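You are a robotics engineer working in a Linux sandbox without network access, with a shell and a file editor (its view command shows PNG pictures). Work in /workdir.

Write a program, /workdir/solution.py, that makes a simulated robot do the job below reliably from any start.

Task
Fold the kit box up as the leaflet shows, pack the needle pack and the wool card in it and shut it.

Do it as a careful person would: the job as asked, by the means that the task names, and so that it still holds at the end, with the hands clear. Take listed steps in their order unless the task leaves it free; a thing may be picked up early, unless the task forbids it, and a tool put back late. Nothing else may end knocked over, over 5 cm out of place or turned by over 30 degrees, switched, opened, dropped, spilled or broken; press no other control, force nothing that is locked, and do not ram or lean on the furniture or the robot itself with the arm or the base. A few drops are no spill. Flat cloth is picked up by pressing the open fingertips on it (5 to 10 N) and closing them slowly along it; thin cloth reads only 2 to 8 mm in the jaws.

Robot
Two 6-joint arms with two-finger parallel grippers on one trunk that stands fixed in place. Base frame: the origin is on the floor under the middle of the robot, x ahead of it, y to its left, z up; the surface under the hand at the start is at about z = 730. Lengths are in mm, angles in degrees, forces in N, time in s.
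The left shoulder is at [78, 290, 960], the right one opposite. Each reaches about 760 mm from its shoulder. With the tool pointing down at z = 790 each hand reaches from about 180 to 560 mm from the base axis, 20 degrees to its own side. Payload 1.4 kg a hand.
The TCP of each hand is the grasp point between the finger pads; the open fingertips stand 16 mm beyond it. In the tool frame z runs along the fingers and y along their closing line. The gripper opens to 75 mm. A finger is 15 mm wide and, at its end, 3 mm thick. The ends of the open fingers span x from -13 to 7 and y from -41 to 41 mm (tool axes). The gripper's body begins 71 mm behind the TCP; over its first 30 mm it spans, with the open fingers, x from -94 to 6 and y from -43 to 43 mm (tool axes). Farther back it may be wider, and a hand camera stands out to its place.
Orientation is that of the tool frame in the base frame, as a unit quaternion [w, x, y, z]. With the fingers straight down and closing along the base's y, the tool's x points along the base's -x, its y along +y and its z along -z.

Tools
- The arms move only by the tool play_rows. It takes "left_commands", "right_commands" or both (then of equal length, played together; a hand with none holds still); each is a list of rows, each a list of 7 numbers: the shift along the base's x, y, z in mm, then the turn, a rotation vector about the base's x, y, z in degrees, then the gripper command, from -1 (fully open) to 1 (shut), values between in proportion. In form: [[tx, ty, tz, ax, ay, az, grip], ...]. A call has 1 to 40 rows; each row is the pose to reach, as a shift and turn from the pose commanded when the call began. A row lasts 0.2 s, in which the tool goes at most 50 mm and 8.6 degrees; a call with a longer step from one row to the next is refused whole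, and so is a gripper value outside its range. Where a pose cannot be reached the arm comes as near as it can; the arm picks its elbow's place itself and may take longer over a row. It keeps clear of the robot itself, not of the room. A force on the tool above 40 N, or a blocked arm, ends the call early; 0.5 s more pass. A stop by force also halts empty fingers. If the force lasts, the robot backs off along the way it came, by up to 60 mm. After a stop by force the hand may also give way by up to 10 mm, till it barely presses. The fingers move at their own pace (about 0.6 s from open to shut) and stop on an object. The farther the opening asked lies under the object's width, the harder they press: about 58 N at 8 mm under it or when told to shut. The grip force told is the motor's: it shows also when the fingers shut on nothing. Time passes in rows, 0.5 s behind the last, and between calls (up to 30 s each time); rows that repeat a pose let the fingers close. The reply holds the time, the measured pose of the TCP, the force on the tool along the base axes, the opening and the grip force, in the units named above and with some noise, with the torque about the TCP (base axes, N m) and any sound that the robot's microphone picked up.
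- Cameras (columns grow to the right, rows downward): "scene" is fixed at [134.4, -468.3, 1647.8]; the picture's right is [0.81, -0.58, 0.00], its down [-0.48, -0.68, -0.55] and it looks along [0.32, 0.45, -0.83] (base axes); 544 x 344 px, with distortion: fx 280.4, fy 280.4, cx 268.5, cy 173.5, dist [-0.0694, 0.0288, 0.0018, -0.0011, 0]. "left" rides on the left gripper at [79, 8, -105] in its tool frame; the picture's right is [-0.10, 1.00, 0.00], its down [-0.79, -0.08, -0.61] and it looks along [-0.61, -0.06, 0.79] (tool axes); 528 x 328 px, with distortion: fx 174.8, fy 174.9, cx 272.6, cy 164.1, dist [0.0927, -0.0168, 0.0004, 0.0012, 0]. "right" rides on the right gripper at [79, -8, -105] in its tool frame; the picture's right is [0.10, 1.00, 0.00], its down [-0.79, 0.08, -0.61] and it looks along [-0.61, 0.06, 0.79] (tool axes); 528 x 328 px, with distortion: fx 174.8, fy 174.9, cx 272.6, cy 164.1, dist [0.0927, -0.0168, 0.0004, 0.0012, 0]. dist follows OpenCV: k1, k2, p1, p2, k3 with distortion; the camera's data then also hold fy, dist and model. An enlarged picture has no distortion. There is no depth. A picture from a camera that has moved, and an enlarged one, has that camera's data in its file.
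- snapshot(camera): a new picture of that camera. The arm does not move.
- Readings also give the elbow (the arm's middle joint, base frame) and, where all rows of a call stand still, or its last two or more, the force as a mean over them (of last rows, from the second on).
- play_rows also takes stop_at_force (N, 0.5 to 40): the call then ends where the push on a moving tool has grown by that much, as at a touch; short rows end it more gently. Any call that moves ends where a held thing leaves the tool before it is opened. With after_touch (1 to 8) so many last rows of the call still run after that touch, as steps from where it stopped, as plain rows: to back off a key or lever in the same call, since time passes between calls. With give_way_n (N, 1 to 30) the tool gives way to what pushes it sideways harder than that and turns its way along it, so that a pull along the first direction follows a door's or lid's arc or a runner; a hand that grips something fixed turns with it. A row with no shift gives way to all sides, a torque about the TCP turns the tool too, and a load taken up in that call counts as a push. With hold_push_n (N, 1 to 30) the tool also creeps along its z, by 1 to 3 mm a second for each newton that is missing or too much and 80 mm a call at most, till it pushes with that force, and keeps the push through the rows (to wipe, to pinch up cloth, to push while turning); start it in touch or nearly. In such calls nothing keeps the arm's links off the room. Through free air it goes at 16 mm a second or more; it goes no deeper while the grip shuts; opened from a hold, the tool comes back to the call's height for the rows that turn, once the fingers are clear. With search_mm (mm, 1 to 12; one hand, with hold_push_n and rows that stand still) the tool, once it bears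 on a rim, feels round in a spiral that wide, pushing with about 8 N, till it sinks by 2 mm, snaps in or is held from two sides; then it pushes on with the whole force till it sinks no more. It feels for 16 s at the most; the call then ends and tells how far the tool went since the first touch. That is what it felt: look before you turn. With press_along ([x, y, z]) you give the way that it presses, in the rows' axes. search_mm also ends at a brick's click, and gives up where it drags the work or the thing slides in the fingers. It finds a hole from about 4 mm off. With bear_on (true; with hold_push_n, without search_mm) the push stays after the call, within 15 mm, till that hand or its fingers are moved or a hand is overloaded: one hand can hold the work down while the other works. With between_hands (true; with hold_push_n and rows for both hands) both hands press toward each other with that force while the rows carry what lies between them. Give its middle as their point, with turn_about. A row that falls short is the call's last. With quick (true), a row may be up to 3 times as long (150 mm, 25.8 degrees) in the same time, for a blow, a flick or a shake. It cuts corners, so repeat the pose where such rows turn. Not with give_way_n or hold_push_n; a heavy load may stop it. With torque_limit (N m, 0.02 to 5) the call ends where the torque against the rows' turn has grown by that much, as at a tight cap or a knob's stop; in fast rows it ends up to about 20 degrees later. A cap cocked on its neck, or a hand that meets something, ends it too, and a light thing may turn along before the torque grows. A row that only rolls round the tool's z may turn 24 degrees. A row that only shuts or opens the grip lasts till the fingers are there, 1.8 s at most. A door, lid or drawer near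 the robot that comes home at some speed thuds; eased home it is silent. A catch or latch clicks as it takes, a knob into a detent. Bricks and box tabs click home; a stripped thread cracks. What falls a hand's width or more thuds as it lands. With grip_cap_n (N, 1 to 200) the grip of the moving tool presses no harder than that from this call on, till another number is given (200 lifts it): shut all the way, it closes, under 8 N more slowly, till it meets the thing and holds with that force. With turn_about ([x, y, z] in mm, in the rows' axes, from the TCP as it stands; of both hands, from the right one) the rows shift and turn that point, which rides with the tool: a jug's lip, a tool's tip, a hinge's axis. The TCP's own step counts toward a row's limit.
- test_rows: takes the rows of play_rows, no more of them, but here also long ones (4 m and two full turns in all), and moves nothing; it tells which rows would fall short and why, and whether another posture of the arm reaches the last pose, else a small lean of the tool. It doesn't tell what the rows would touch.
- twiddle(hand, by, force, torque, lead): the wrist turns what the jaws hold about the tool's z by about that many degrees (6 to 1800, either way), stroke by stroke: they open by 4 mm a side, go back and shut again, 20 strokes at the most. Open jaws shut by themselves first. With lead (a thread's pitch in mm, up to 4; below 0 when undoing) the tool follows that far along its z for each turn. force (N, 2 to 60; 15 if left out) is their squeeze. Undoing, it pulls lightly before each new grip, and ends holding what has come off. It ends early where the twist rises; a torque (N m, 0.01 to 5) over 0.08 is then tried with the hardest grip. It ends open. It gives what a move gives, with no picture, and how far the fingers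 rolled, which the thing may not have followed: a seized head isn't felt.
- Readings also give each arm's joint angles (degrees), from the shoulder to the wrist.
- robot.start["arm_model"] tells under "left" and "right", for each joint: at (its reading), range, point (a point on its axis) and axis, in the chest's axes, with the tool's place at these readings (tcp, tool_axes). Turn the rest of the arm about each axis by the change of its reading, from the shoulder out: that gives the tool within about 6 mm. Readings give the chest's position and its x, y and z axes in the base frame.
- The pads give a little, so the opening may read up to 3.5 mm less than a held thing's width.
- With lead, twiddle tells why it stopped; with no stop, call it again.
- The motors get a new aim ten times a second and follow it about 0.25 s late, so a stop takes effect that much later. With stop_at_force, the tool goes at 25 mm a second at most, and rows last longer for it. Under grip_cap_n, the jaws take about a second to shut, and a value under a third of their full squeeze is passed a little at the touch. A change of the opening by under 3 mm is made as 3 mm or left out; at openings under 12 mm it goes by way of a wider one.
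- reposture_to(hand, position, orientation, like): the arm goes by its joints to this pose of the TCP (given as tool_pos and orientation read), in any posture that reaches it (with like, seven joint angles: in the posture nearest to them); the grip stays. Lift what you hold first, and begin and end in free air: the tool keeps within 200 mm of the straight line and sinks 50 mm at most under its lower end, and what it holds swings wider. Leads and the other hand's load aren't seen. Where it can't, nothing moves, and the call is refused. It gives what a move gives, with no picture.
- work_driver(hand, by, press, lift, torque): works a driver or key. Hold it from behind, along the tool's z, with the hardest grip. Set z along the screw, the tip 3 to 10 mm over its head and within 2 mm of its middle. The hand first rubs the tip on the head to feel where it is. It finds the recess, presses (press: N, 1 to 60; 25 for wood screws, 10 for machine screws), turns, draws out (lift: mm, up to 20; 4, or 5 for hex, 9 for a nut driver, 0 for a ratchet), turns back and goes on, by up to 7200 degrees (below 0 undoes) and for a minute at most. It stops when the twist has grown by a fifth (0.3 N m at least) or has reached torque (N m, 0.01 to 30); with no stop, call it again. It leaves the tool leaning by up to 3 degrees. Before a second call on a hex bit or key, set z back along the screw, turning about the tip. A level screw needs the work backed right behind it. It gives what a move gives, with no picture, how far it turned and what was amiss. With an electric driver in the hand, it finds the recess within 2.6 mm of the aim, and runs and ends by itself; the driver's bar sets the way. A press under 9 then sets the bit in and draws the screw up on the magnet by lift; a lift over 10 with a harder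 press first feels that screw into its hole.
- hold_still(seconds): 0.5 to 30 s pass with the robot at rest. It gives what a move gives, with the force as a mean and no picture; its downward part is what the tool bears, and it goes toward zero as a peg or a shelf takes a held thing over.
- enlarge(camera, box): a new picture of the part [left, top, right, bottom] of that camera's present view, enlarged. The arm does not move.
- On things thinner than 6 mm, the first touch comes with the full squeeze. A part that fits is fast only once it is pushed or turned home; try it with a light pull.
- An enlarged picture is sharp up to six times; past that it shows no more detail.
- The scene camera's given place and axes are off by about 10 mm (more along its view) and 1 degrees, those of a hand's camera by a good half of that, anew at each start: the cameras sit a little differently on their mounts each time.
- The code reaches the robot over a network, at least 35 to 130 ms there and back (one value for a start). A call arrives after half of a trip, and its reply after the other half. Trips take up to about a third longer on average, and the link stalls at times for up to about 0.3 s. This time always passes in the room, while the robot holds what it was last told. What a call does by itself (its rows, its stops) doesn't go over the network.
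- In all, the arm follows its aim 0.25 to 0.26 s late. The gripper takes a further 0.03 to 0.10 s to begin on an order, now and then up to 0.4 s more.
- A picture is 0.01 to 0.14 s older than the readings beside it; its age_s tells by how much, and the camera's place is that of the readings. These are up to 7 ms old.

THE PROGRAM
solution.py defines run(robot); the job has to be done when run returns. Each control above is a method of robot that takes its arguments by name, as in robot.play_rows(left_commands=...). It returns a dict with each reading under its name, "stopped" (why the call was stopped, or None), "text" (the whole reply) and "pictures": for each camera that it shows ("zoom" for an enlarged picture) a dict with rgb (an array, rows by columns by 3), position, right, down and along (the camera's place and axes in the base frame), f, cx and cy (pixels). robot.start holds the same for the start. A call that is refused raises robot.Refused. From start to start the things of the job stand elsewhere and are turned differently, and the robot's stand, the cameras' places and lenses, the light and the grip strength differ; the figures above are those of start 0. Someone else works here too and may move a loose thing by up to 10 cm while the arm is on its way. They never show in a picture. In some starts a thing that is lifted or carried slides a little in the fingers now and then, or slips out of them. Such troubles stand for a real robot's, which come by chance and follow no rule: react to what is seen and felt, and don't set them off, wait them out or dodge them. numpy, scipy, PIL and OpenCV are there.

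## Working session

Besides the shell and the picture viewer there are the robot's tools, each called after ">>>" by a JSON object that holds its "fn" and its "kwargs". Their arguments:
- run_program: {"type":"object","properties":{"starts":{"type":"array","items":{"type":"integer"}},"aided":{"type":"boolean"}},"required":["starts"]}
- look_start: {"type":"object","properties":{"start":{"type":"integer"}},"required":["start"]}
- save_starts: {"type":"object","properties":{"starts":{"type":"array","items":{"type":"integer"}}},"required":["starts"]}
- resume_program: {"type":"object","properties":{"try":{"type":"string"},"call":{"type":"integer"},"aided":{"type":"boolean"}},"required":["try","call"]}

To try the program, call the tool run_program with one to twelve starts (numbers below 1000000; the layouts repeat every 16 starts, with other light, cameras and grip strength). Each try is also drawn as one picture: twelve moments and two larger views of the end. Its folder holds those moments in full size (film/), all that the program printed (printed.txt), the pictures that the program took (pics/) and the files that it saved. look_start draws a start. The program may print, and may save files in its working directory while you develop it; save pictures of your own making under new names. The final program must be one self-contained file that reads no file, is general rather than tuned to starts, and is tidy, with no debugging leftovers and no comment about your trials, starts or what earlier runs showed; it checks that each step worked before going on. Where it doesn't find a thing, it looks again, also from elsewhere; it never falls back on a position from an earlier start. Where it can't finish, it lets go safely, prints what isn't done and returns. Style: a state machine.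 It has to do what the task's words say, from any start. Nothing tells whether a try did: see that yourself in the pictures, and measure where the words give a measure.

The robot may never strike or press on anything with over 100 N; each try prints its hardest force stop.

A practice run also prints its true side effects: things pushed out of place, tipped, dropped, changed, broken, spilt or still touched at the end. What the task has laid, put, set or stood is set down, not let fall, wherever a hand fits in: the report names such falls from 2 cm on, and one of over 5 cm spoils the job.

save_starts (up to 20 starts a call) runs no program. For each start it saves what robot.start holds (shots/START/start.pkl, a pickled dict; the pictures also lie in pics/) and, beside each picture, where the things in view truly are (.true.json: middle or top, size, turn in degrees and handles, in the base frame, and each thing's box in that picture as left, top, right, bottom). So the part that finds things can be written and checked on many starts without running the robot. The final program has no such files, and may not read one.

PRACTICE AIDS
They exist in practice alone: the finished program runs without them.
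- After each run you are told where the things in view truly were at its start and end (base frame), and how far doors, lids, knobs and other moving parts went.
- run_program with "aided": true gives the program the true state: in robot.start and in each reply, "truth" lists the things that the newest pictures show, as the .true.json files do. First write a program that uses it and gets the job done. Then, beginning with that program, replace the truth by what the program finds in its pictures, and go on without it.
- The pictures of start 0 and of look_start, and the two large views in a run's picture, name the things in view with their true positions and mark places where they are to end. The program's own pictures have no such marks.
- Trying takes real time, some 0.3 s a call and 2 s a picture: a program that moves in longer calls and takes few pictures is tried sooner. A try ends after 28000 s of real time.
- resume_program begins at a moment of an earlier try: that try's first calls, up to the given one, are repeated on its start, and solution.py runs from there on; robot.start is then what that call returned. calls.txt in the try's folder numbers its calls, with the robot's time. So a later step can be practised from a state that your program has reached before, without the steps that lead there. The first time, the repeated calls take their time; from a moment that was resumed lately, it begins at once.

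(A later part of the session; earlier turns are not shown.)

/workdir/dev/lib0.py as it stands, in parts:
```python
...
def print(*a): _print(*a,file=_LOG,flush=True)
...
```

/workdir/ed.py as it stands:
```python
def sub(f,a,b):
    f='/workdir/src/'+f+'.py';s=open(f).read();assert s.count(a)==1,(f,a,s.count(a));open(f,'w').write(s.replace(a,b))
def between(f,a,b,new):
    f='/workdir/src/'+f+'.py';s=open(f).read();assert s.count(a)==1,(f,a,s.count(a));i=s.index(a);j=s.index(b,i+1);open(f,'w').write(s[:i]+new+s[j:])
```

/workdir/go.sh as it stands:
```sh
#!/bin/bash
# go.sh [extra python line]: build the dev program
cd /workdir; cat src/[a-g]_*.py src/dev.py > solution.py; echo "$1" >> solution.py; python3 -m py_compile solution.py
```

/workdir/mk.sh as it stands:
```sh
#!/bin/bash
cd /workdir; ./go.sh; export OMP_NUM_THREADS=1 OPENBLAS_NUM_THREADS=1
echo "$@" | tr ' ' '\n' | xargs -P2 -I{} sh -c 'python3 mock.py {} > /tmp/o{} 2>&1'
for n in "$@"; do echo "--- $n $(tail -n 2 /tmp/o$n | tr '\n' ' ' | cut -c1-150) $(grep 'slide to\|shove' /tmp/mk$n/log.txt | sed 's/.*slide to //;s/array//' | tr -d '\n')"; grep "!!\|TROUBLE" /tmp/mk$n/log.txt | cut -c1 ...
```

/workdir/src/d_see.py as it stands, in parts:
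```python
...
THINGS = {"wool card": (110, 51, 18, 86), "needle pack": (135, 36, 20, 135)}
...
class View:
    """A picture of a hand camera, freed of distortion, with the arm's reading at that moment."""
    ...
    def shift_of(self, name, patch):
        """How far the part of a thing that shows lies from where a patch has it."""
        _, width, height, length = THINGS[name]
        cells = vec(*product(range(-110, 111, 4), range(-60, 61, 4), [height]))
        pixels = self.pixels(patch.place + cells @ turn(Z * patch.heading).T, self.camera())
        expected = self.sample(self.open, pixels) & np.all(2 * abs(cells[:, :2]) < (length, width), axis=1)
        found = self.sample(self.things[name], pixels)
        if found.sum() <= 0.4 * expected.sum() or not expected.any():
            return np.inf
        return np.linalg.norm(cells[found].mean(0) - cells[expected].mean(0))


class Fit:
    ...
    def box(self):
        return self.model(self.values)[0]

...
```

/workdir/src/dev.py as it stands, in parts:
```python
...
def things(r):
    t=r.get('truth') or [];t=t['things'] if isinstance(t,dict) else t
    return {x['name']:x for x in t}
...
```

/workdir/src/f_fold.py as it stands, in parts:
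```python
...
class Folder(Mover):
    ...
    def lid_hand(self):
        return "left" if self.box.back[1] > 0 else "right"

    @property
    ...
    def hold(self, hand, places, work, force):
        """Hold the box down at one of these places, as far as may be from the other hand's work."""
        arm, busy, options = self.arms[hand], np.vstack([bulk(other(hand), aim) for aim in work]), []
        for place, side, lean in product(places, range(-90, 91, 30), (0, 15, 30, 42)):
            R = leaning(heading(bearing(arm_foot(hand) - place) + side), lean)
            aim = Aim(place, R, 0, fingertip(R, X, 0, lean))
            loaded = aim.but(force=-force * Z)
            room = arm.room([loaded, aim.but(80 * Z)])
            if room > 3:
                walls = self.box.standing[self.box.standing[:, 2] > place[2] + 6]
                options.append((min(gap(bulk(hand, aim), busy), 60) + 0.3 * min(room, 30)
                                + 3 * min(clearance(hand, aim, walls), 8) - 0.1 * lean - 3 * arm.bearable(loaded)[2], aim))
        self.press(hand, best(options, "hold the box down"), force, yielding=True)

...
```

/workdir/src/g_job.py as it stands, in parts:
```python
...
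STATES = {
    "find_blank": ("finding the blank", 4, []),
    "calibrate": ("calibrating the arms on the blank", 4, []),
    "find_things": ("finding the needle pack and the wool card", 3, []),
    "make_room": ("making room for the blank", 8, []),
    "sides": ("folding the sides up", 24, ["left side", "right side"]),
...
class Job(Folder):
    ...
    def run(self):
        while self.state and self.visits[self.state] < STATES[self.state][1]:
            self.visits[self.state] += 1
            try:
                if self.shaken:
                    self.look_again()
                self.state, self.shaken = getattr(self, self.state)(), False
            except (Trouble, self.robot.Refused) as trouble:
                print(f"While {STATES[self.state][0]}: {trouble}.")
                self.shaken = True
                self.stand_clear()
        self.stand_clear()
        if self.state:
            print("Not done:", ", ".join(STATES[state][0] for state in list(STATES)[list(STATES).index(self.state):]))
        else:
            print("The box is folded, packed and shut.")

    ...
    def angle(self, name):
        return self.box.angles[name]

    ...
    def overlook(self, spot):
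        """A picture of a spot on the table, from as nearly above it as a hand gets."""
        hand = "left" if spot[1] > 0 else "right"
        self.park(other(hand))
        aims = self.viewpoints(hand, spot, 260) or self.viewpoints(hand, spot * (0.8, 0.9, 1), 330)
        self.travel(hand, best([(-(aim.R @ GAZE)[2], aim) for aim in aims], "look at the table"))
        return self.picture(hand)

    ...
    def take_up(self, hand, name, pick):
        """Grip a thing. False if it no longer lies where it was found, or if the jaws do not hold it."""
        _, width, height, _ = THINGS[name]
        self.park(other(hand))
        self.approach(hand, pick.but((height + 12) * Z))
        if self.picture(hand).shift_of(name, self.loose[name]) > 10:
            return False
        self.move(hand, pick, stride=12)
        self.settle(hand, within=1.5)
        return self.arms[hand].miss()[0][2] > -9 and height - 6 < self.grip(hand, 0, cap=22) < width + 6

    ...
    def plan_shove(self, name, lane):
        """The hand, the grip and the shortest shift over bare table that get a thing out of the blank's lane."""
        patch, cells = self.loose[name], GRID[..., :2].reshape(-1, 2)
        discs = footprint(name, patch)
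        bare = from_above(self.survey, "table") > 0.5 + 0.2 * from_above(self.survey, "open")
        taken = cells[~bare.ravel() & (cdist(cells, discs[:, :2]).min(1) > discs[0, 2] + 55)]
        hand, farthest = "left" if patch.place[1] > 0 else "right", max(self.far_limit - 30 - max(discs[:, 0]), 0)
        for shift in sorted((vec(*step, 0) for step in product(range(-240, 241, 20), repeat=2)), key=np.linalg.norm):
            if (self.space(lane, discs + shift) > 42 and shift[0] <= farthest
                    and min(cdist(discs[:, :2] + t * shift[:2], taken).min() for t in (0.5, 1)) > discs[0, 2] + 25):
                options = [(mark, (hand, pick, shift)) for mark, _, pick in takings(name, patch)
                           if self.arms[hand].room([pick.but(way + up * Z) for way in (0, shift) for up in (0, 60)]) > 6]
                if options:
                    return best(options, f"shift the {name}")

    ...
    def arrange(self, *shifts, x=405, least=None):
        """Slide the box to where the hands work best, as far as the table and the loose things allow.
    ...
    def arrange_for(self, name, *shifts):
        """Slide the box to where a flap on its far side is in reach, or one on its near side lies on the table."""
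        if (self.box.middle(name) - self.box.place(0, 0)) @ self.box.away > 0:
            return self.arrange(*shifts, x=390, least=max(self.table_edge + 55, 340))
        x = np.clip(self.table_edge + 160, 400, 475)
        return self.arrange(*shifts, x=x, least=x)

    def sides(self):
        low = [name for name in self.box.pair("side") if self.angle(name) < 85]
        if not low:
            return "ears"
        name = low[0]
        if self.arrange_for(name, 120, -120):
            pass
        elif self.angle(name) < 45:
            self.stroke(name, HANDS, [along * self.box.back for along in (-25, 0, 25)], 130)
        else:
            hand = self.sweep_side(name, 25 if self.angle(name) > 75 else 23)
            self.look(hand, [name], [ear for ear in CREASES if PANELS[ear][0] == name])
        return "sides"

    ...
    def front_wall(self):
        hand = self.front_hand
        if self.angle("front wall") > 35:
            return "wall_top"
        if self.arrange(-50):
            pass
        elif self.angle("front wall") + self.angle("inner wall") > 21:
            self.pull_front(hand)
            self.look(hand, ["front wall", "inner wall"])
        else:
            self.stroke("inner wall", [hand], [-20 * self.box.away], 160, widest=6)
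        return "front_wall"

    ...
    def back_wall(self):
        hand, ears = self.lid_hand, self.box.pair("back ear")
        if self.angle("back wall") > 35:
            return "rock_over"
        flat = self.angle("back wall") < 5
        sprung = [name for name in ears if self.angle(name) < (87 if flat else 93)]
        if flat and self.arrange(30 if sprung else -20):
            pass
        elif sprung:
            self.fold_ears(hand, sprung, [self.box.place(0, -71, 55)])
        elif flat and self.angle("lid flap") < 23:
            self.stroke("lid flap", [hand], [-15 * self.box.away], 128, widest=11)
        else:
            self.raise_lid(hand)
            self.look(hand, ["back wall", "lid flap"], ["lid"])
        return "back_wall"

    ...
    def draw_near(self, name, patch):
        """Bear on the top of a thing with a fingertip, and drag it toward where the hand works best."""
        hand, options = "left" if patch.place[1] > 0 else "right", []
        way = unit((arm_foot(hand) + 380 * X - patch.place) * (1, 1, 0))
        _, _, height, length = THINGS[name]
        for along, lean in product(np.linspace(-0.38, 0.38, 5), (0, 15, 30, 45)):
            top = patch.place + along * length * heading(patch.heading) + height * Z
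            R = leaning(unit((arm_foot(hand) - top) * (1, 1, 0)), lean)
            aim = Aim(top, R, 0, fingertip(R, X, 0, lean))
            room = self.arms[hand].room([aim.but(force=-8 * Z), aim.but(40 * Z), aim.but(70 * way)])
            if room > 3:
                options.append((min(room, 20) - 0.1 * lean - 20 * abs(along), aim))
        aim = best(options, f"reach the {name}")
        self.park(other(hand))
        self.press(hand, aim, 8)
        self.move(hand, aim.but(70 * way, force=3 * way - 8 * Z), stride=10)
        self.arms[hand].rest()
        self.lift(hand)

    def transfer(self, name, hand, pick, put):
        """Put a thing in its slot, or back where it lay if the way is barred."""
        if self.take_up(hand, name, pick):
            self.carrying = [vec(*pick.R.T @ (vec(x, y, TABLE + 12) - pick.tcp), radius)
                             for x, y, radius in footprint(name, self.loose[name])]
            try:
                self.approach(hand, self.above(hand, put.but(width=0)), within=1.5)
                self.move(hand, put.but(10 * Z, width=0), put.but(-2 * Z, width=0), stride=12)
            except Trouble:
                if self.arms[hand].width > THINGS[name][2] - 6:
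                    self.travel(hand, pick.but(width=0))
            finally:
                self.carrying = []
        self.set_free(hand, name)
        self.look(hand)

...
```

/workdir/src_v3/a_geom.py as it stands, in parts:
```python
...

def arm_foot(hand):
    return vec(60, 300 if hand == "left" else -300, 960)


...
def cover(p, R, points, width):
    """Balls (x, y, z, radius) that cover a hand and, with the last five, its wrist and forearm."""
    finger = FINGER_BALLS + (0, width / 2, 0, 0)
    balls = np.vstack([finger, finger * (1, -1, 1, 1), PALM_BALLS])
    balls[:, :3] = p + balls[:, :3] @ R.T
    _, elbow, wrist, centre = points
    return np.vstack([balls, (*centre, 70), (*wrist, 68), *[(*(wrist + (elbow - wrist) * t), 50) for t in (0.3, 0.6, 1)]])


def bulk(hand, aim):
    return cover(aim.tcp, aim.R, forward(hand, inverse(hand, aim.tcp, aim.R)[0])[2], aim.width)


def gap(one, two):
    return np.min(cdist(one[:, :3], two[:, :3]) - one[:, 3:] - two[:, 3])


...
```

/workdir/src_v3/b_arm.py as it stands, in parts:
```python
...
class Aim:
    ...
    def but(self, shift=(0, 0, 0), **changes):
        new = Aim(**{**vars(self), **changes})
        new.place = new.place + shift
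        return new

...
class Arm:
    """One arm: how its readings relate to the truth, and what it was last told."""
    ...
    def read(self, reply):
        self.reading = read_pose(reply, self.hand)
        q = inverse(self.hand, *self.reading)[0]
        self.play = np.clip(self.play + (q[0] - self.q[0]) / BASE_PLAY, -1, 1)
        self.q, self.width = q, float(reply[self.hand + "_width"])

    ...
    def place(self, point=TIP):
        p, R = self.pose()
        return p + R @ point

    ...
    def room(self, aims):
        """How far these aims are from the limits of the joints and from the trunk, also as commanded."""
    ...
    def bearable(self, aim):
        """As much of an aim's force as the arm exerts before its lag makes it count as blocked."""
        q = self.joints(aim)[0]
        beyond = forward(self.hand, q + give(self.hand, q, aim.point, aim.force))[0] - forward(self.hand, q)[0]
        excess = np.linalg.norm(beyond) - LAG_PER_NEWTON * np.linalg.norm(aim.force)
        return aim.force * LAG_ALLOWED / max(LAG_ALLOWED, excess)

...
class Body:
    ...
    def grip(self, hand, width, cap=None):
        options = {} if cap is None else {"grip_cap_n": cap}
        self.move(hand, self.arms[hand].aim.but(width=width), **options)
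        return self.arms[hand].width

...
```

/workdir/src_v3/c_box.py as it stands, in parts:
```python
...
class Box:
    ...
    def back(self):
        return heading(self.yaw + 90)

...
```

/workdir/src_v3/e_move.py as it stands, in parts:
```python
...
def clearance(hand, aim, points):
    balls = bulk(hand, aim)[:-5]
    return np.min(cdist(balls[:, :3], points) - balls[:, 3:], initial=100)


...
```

```bash
cd /workdir; grep -h shift_of runs/098*/log.txt | awk '{printf "%s %s, ", $2,$4}'; echo; grep -n -B3 'shift_of' runs/098_start69/calls_log.txt | head -8 | cut -c1-150; cat > t45.py <<'E'
exec(open('/workdir/t43.py').read().split("def views_of")[0])
def load(f):
    p=pickle.load(open(f,'rb'));a=Arm.__new__(Arm);vars(a).update(p['arms'][p['hand']]);return View(a,p['pic'],p['other']),p
if __name__=='__main__':
    rows=[]
    for n in sys.argv[2:]:
        v,p=load(glob.glob(f'/workdir/runs/{sys.argv[1]}/p{int(n):04d}.pkl')[0])
        im=v.rgb.clip(0,255).astype('u1');m=im.copy();m[v.things['needle pack']]=(0,255,0);m[v.things['wool card']]=(255,0,255);m[~v.open]//=3
        rows.append(np.hstack([im,m]))
    Image.fromarray(np.vstack(rows)).save('/workdir/v/a.png')
E
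ls runs/098_start69/p00[5-7]*
```

```text
needle 0.5, wool 2.0, needle 6.7, needle 7.8, wool 2.3, needle 2.9, wool 3.0, needle 48.4, needle 1.7, needle 2.4, wool 2.7, wool 3.8, needle 1.6, wool 3.4, needle 1.0, wool 74.3, wool 3.6, wool 5.7, needle 2.5, wool 3.8, needle 10.4, needle 10.0, needle 10.6, needle 9.7, needle 11.6, needle 9.3, wool 1.7, needle 4.6, wool 3.8, wool 2.0, needle 4.4, wool 72.8, wool 0.5, needle 4.3, needle 4.8, wool 0.1, 
44-  shove needle pack ('right', array([   0., -140.,    0.]))
45-   #60 approach/travel:1074 | [406, 194] 174.0 t0 
46-   #61 approach/travel:1074 | [406, 194] 174.0 t0 
47:  shift_of needle pack 10.4
--
54-  shove needle pack ('right', array([   0., -120.,    0.]))
55-   #70 approach/travel:1074 | [406, 194] 174.0 t0 
56-   #71 approach/travel:1074 | [406, 194] 174.0 t0 
runs/098_start69/p0053.pkl
runs/098_start69/p0057.pkl
runs/098_start69/p0059.pkl
runs/098_start69/p0062.pkl
runs/098_start69/p0067.pkl
runs/098_start69/p0069.pkl
runs/098_start69/p0072.pkl
runs/098_start69/p0077.pkl
runs/098_start69/p0079.pkl
```

```bash
cd /workdir; python3 t45.py 098_start69 62 69
```

```text
(no output)
```

View /workdir/v/a.png

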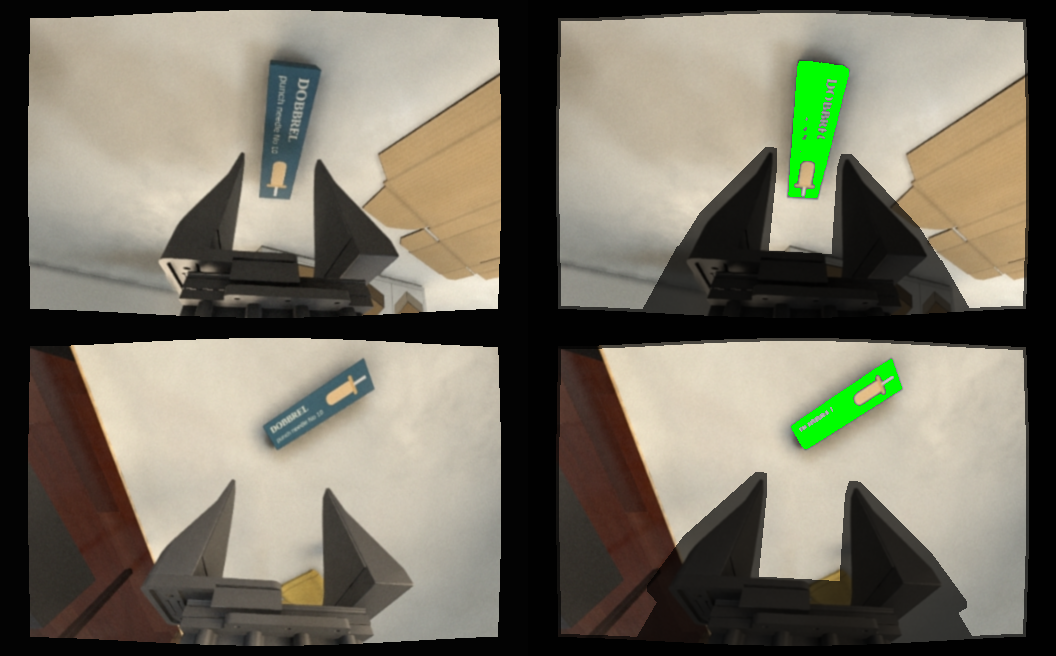

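```bash
cd /workdir; python3 - <<'E'
from ed import *
sub('d_see','''        return np.linalg.norm(cells[found].mean(0) - cells[expected].mean(0))
''','''        return np.linalg.norm(np.subtract(*[np.percentile(cells[part], (2, 98), axis=0).mean(0)
                                            for part in (found, expected)]))
''')
sub('g_job','''shift_of(name, self.loose[name]) > 10:''','''shift_of(name, self.loose[name]) > 8 + 2 * self.visits[self.state]:''')
E
awk '/== pack/{p=1} p' runs/098_start56/calls_log.txt | sed 's/  */ /g;s/\[ /[/g' | cut -c1-170 | sed -n '14,48p'
```

```text
 see r (420,26,176) err[14.9 -3.8 -1.6] q0.92/149/1
 #1069 overlook/travel:1074 r[-13.5 63. 121.9] m[-1. 0.8 0.4] w74.6 g0 F1 L6 | [405, 30] 178.0 t0 bw=35 wt=92
 #1070 overlook/travel:1074 r[-13.4 63.1 121.9] m[-1.1 0.7 0.4] w74.6 g0 F2 L6 | [405, 30] 178.0 t0 bw=35 wt=92
 inside needle pack False ([584.0, -305.0, 740.0], 151.0, 0)
STATE pack 1071 2127.9
 #1072 overlook/travel:1074 r[-128.8 248.1 152.3] m[-1.6 0.7 0.1] w74.6 g0 F1 L4 | [405, 30] 178.0 t0 bw=35 wt=92
 #1073 overlook/travel:1074 | [405, 30] 178.0 t0 bw=35 wt=92
 #1075 overlook/travel:1074 | [405, 30] 178.0 t0 bw=35 wt=92
 #1076 overlook/travel:1074 | [405, 30] 178.0 t0 bw=35 wt=92
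 #1077 overlook/travel:1074 | [405, 30] 178.0 t0 bw=35 wt=92
 found needle pack [591.4 -313.9] 149 [7.4 -8.9 -1.5] calls 7
 transfer needle pack ('right', array([2.9, -1.7, -9.4]))
 #1079 approach/travel:1074 | [405, 30] 178.0 t0 bw=35 wt=92
 #1080 approach/travel:1074 | [405, 30] 178.0 t0 bw=35 wt=92
 #1081 approach/settle:418 r[-192.4 327.5 37.4] m[-0. 1.2 0.6] w59.5 g0 F4 L7 | [405, 30] 178.0 t0 bw=35 wt=92
 shift_of needle pack 1.7
 #1083 transfer/take_up:1851 r[-191.6 327.9 6.1] m[-0.9 0.8 -0. ] w59.5 g0 F2 L12 | [405, 30] 178.0 t0 bw=35 wt=92
 #1084 transfer/take_up:1853 r[-190.1 328.8 4.3] m[-2.4 -0.1 1.8] w35.0 g19 F2 L10 | [405, 30] 178.0 t0 bw=35 wt=92
 NOTE approach/travel:1074 row 6 (right hand): the held thing left the tool; the comma
 #1085 approach/travel:1074 r[-180.5 287.6 115.8] m[180.5 -251.6 -51.2] w16.6 g0 F3 L311 | [405, 30] 178.0 t0 bw=35 wt=92
 #1086 travel/lift:1092 r[-175.2 284.8 159.1] m[-0.4 0.6 1.8] w0.9 g0 F3 L3 | [405, 30] 178.0 t0 bw=35 wt=92
 #1087 transfer/travel:1074 | [405, 30] 178.0 t0 bw=35 wt=92
 #1088 transfer/set_free:1857 | [405, 30] 178.0 t0 bw=35 wt=92
 #1089 set_free/lift:1092 r[-191.9 326.3 61.5] m[-0.6 2.4 4.5] w44.9 g0 F1 L13 | [405, 30] 178.0 t0 bw=35 wt=92
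 #1090 look/travel:1074 r[64.7 -27.3 83.6] m[-2.5 -0.6 1.9] w74.9 g0 F2 L6 | [405, 30] 178.0 t0 bw=35 wt=92
 #1091 look/travel:1074 r[64.8 -27.4 83.6] m[-2.6 -0.5 2. ] w74.9 g0 F2 L6 | [405, 30] 178.0 t0 bw=35 wt=92
 see r (418,24,177) err[13.2 -5.6 -1. ] q0.92/134/1
 #1093 overlook/travel:1074 r[-14.1 64.4 122.5] m[-0.2 -0.4 -0.2] w74.9 g0 F2 L3 | [405, 30] 178.0 t0 bw=35 wt=92
 #1094 overlook/travel:1074 r[-14.4 64.9 122.5] m[0.1 -0.9 -0.2] w74.9 g0 F1 L3 | [405, 30] 178.0 t0 bw=35 wt=92
 inside needle pack False ([586.0, -320.0, 740.0], 151.0, 0)
STATE pack 1095 2181.0
 #1096 overlook/travel:1074 | [405, 30] 178.0 t0 bw=35 wt=92
 found needle pack [593.7 -328.3] 150 [7.7 -8.3 -0.8] calls 2
 transfer needle pack ('right', array([3. , -1.7, -9.4]))
 #1098 approach/travel:1074 | [405, 30] 178.0 t0 bw=35 wt=92
```

```bash
cd /workdir; python3 - <<'E'
from ed import *
sub('g_job','''                if self.arms[hand].width > THINGS[name][2] - 6:''','''                if self.grip(hand, 0) > THINGS[name][2] - 6:''')
E
for r in 098_start55 092_start53; do grep -B6 -A4 'NOTE.*take_flap.*40 N' runs/$r/calls_log.txt | sed 's/  */ /g;s/\[ /[/g' | cut -c1-190; echo; done; python3 sm.py 098 | grep '^    T' | sed 's/.*T [0-9]* //' | sort | uniq -c
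```

```text
 #797 approach/settle:418 l[-12.4 307.4 30.2] m[-2.6 -1.3 -0.3] w29.6 g0 F1 L7 r[-18.5 -14.5 -1.6] m[3.5 4.5 4.6] w0.0 g30 F10 L74 | [396, -47] 3.0 t0 lf=26 wt=91
 #798 approach/settle:418 l[-18.4 303.7 28.6] m[3.4 2.4 1.3] w29.6 g0 F1 L7 r[-18.4 -14.5 -1.6] m[3.4 4.5 4.6] w0.0 g30 F9 L74 | [396, -47] 3.0 t0 lf=26 wt=91
 #799 approach/settle:418 l[-12.7 305.3 31.5] m[-2.3 0.8 -1.6] w29.6 g0 F2 L6 r[-18.4 -14.5 -1.6] m[3.4 4.5 4.6] w0.0 g31 F9 L74 | [396, -47] 3.0 t0 lf=26 wt=91
 #800 approach/settle:418 l[-15. 306.2 31.1] m[-0. -0. -1.2] w29.6 g0 F2 L2 r[-18.4 -14.5 -1.6] m[3.4 4.5 4.6] w0.0 g30 F9 L74 | [396, -47] 3.0 t0 lf=26 wt=91
 #801 raise_lid/take_flap:1486 l[-16.4 295. 10.8] m[1.4 -1. -0.4] w29.6 g0 F3 L8 r[-18.4 -14.6 -1.6] m[3.4 4.6 4.6] w0.0 g30 F10 L74 | [396, -47] 3.0 t0 lf=26 wt=91
 #802 raise_lid/take_flap:1488 l[-16.8 291.2 14.8] m[1.8 2.7 -4.4] w8.2 g16 F7 L11 r[-18.2 -15. -1.7] m[3.2 5. 4.7] w0.0 g30 F9 L74 | [396, -47] 3.0 t0 lf=36 wt=91
 NOTE raise_lid/take_flap:1493 row 2 (right hand): the force on the tool passed its limit at 40 N (the readings are from after the stop); the commanded pose is now the measured one
 #803 raise_lid/take_flap:1493 l[-16.1 284.4 25.8] m[1.1 0.4 -1.4] w2.1 g56 F1 L3 r[-14.4 -10.5 3.1] m[-0.6 0.5 -0.1] w0.0 g0 F1 L81 | [397, -48] 3.0 t0 lf=56 wt=91
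 TROUBLE Trouble('the robot stopped a move') ['back_wall:2001', 'w:2163', 'raise_lid:1606', 'take_flap:1493', 'move:360', 'move_both:369', 'play:405']
 #804 stand_clear/let_go:1097 l[-20.2 292.8 38.7] m[-0.2 -0. 0. ] w17.0 g0 F0 L0 r[-18.2 -16.9 18.1] m[0.9 0.7 0.8] w0.0 g0 F1 L80 | [397, -54] 3.0 t1 lf=30 wt=91
 #805 stand_clear/let_go:1098 l[-35.7 319.1 75.7] m[2. -0.1 3.5] w17.0 g0 F1 L10 r[-18.2 -16.9 18.1] m[1. 0.7 0.8] w0.0 g0 F1 L80 | [397, -55] 4.0 t0 lf=28 wt=91

 #778 press/settle:418 l[17.2 -10.1 8.8] m[-2.2 0.1 2.2] w0 F2 L8 r[17. 306.6 54.9] m[-2. -0.7 1.1] w31 F1 L4 | [402, 50] 177.0 t0 lf=26 wt=90
 #779 press/settle:418 l[14.1 -10.7 9.6] m[0.9 0.7 1.4] w0 F2 L7 r[17. 306.6 54.8] m[-2. -0.7 1.2] w31 F1 L4 | [402, 50] 177.0 t0 lf=26 wt=90
 #780 hold/press:1294 l[16.3 -13. 0.3] m[-1.3 3. 2.7] w0 F11 L76 r[17.1 306.6 54.8] m[-2.1 -0.6 1.2] w31 F2 L4 | [402, 50] 177.0 t0 lf=26 wt=90
 #781 approach/travel:1063 l[16.3 -13. 0.3] m[-1.3 3. 2.7] w0 F11 L76 r[18.3 306.8 30. ] m[-3.3 -0.9 0.5] w31 F1 L4 | [402, 50] 177.0 t0 lf=26 wt=90
 #782 approach/settle:418 l[16.3 -13. 0.3] m[-1.3 3. 2.7] w0 F11 L76 r[13.3 304.8 30. ] m[1.7 1.1 0.5] w31 F1 L2 | [402, 50] 177.0 t0 lf=26 wt=90
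 #783 approach/settle:418 l[16.3 -13. 0.3] m[-1.3 3. 2.7] w0 F10 L76 r[15. 304.9 29.8] m[0. 1.1 0.8] w31 F2 L4 | [402, 50] 177.0 t0 lf=26 wt=90
 NOTE raise_lid/take_flap:1466 row 2 (right hand): the force on the tool passed its limit at 40 N (the readings are from after the stop); the commanded pose is now the measured one
 #784 raise_lid/take_flap:1466 l[11.7 -8.6 4.4] m[3.3 -1.4 -1.4] w0 F1 L83 r[14.3 296.7 13.2] m[0.7 -3. -2.2] w31 F1 L8 | [402, 49] 177.0 t0 lf=26 wt=90
 TROUBLE Trouble('the robot stopped a move') ['back_wall:1973', 'w:2130', 'raise_lid:1582', 'take_flap:1466', 'move:360', 'move_both:369', 'play:405']
 #785 stand_clear/let_go:1086 l[16.1 -15.5 19.2] m[-1.2 1.2 0.9] w15 F1 L2 r[18.6 304.9 26.3] m[0. 0. 0.] w31 F1 L8 | [402, 49] 177.0 t0 lf=26 wt=90
 #786 stand_clear/let_go:1087 l[35.1 -48.7 51.2] m[-4.3 4.3 5.6] w15 F2 L7 r[18.6 304.9 26.3] m[0. 0. 0.] w31 F2 L8 | [402, 49] 177.0 t0 lf=26 wt=90

      1 the robot stopped a move@back_wall:2001/raise_lid:1606/take_flap:1493
     11 the robot stopped a move@lid_creases:2019/stroke:1409/roll_over:1395
      4 the robot stopped a move@lid_creases:2019/stroke:1409/roll_over:1397
      1 the robot stopped a move@sides:1924/arrange_for:1915/arrange:1907/slide:1363
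      1 the robot stopped a move@sides:1924/arrange_for:1917/arrange:1907/slide:1354
     11 the robot stopped a move@sides:1927/stroke:1409/roll_over:1395
      1 the robot stopped a move@sides:1927/stroke:1409/roll_over:1400
```

```bash
cd /workdir; python3 - <<'E'
from ed import *
sub('g_job','''        if self.arrange_for(name, 120, -120):
            pass
        elif self.angle(name) < 45:
''','''        if self.arrange_for(name, 120, -120):
            return "sides"
        if self.angle(name) < 45:
''')
sub('g_job','''        if self.arrange(-50):
            pass
        elif self.angle("front wall")''','''        if self.arrange(-50):
            return "front_wall"
        if self.angle("front wall")''')
sub('g_job','''        if flat and self.arrange(30 if sprung else -20):
            pass
        elif sprung:
''','''        if flat and self.arrange(30 if sprung else -20):
            return "back_wall"
        if sprung:
''')
sub('g_job','''            except (Trouble, self.robot.Refused) as trouble:
                print(f"While {STATES''','''            except (Trouble, self.robot.Refused, ValueError, cv2.error) as trouble:
                print(f"While {STATES''')
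E
cat src/[a-g]_*.py > /tmp/final.py; awk 'length>120{print FILENAME": "FNR": "length}' src/[a-g]_*.py; python3 -m pyflakes /tmp/final.py 2>&1 | head; python3 - <<'E'
import re,collections
s=open('/tmp/final.py').read()
names=collections.Counter(re.findall(r'[A-Za-z_]\w*',s))
print([n for n in re.findall(r'^\s*(?:def|class) (\w+)',s,re.M) if names[n]<2],[n for n in re.findall(r'^([A-Z_]+)\b',s,re.M) if names[n]<2])
E
```

```text
src/a_geom.py: 174: 122
src/f_fold.py: 150: 123
src/g_job.py: 205: 121
python3.13: No module named pyflakes
[] []
```

```bash
cd /workdir; python3 - <<'E'
from ed import *
sub('a_geom','''    return np.vstack([balls, (*centre, 70), (*wrist, 68), *[(*(wrist + (elbow - wrist) * t), 50) for t in (0.3, 0.6, 1)]])
''','''    forearm = [(*(wrist + (elbow - wrist) * t), 50) for t in (0.3, 0.6, 1)]
    return np.vstack([balls, (*centre, 70), (*wrist, 68), *forearm])
''')
sub('f_fold','''                options.append((min(gap(bulk(hand, aim), busy), 60) + 0.3 * min(room, 30)
                                + 3 * min(clearance(hand, aim, walls), 8) - 0.1 * lean - 3 * arm.bearable(loaded)[2], aim))
''','''                free = min(gap(bulk(hand, aim), busy), 60) + 3 * min(clearance(hand, aim, walls), 8)
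                options.append((free + 0.3 * min(room, 30) - 0.1 * lean - 3 * arm.bearable(loaded)[2], aim))
''')
sub('g_job','''                           if self.arms[hand].room([pick.but(way + up * Z) for way in (0, shift) for up in (0, 60)]) > 6]
''','''                           if arm.room([pick.but(way + up * Z) for way in (0, shift) for up in (0, 60)]) > 6]
''')
sub('g_job','''        hand, farthest = "left" if patch.place[1] > 0 else "right", max(self.far_limit - 30 - max(discs[:, 0]), 0)
''','''        arm, farthest = self.arms[nearer_hand(patch.place)], max(self.far_limit - 30 - max(discs[:, 0]), 0)
''')
sub('g_job','''options = [(mark, (hand, pick, shift)) for mark''','''options = [(mark, (arm.hand, pick, shift)) for mark''')
sub('g_job','''        hand = "left" if spot[1] > 0 else "right"
''','''        hand = nearer_hand(spot)
''')
sub('g_job','''        hand, options = "left" if patch.place[1] > 0 else "right", []
''','''        hand, options = nearer_hand(patch.place), []
''')
sub('f_fold','''        return "left" if self.box.back[1] > 0 else "right"
''','''        return nearer_hand(self.box.back)
''')
sub('a_geom','''def arm_foot(hand):''','''def nearer_hand(place):
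    return "left" if place[1] > 0 else "right"


def arm_foot(hand):''')
E
awk 'length>120{print FILENAME": "FNR": "length}' src/[a-g]_*.py; ./mk.sh 1 5 8 12 2>&1 | cut -c1-200; ./go.sh
```

```text
--- 1 The box is folded, packed and shut. mock ok 909 calls    shove wool card ('left', ([60., 40.,  0.]))(370,-80,3)(400,-60,3)(385,10,3)(405,-50,3)
--- 5 The box is folded, packed and shut. mock ok 938 calls    shove needle pack ('right', ([   0., -140.,    0.]))(390,120,177)(385,-10,177)(405,50,177)
--- 8 The box is folded, packed and shut. mock ok 938 calls  (390,120,177)(475,80,177)(412,-50,177)(412,50,177)
--- 12 The box is folded, packed and shut. mock ok 887 calls  (340,-20,3)(410,-20,3)(380,0,3)
```

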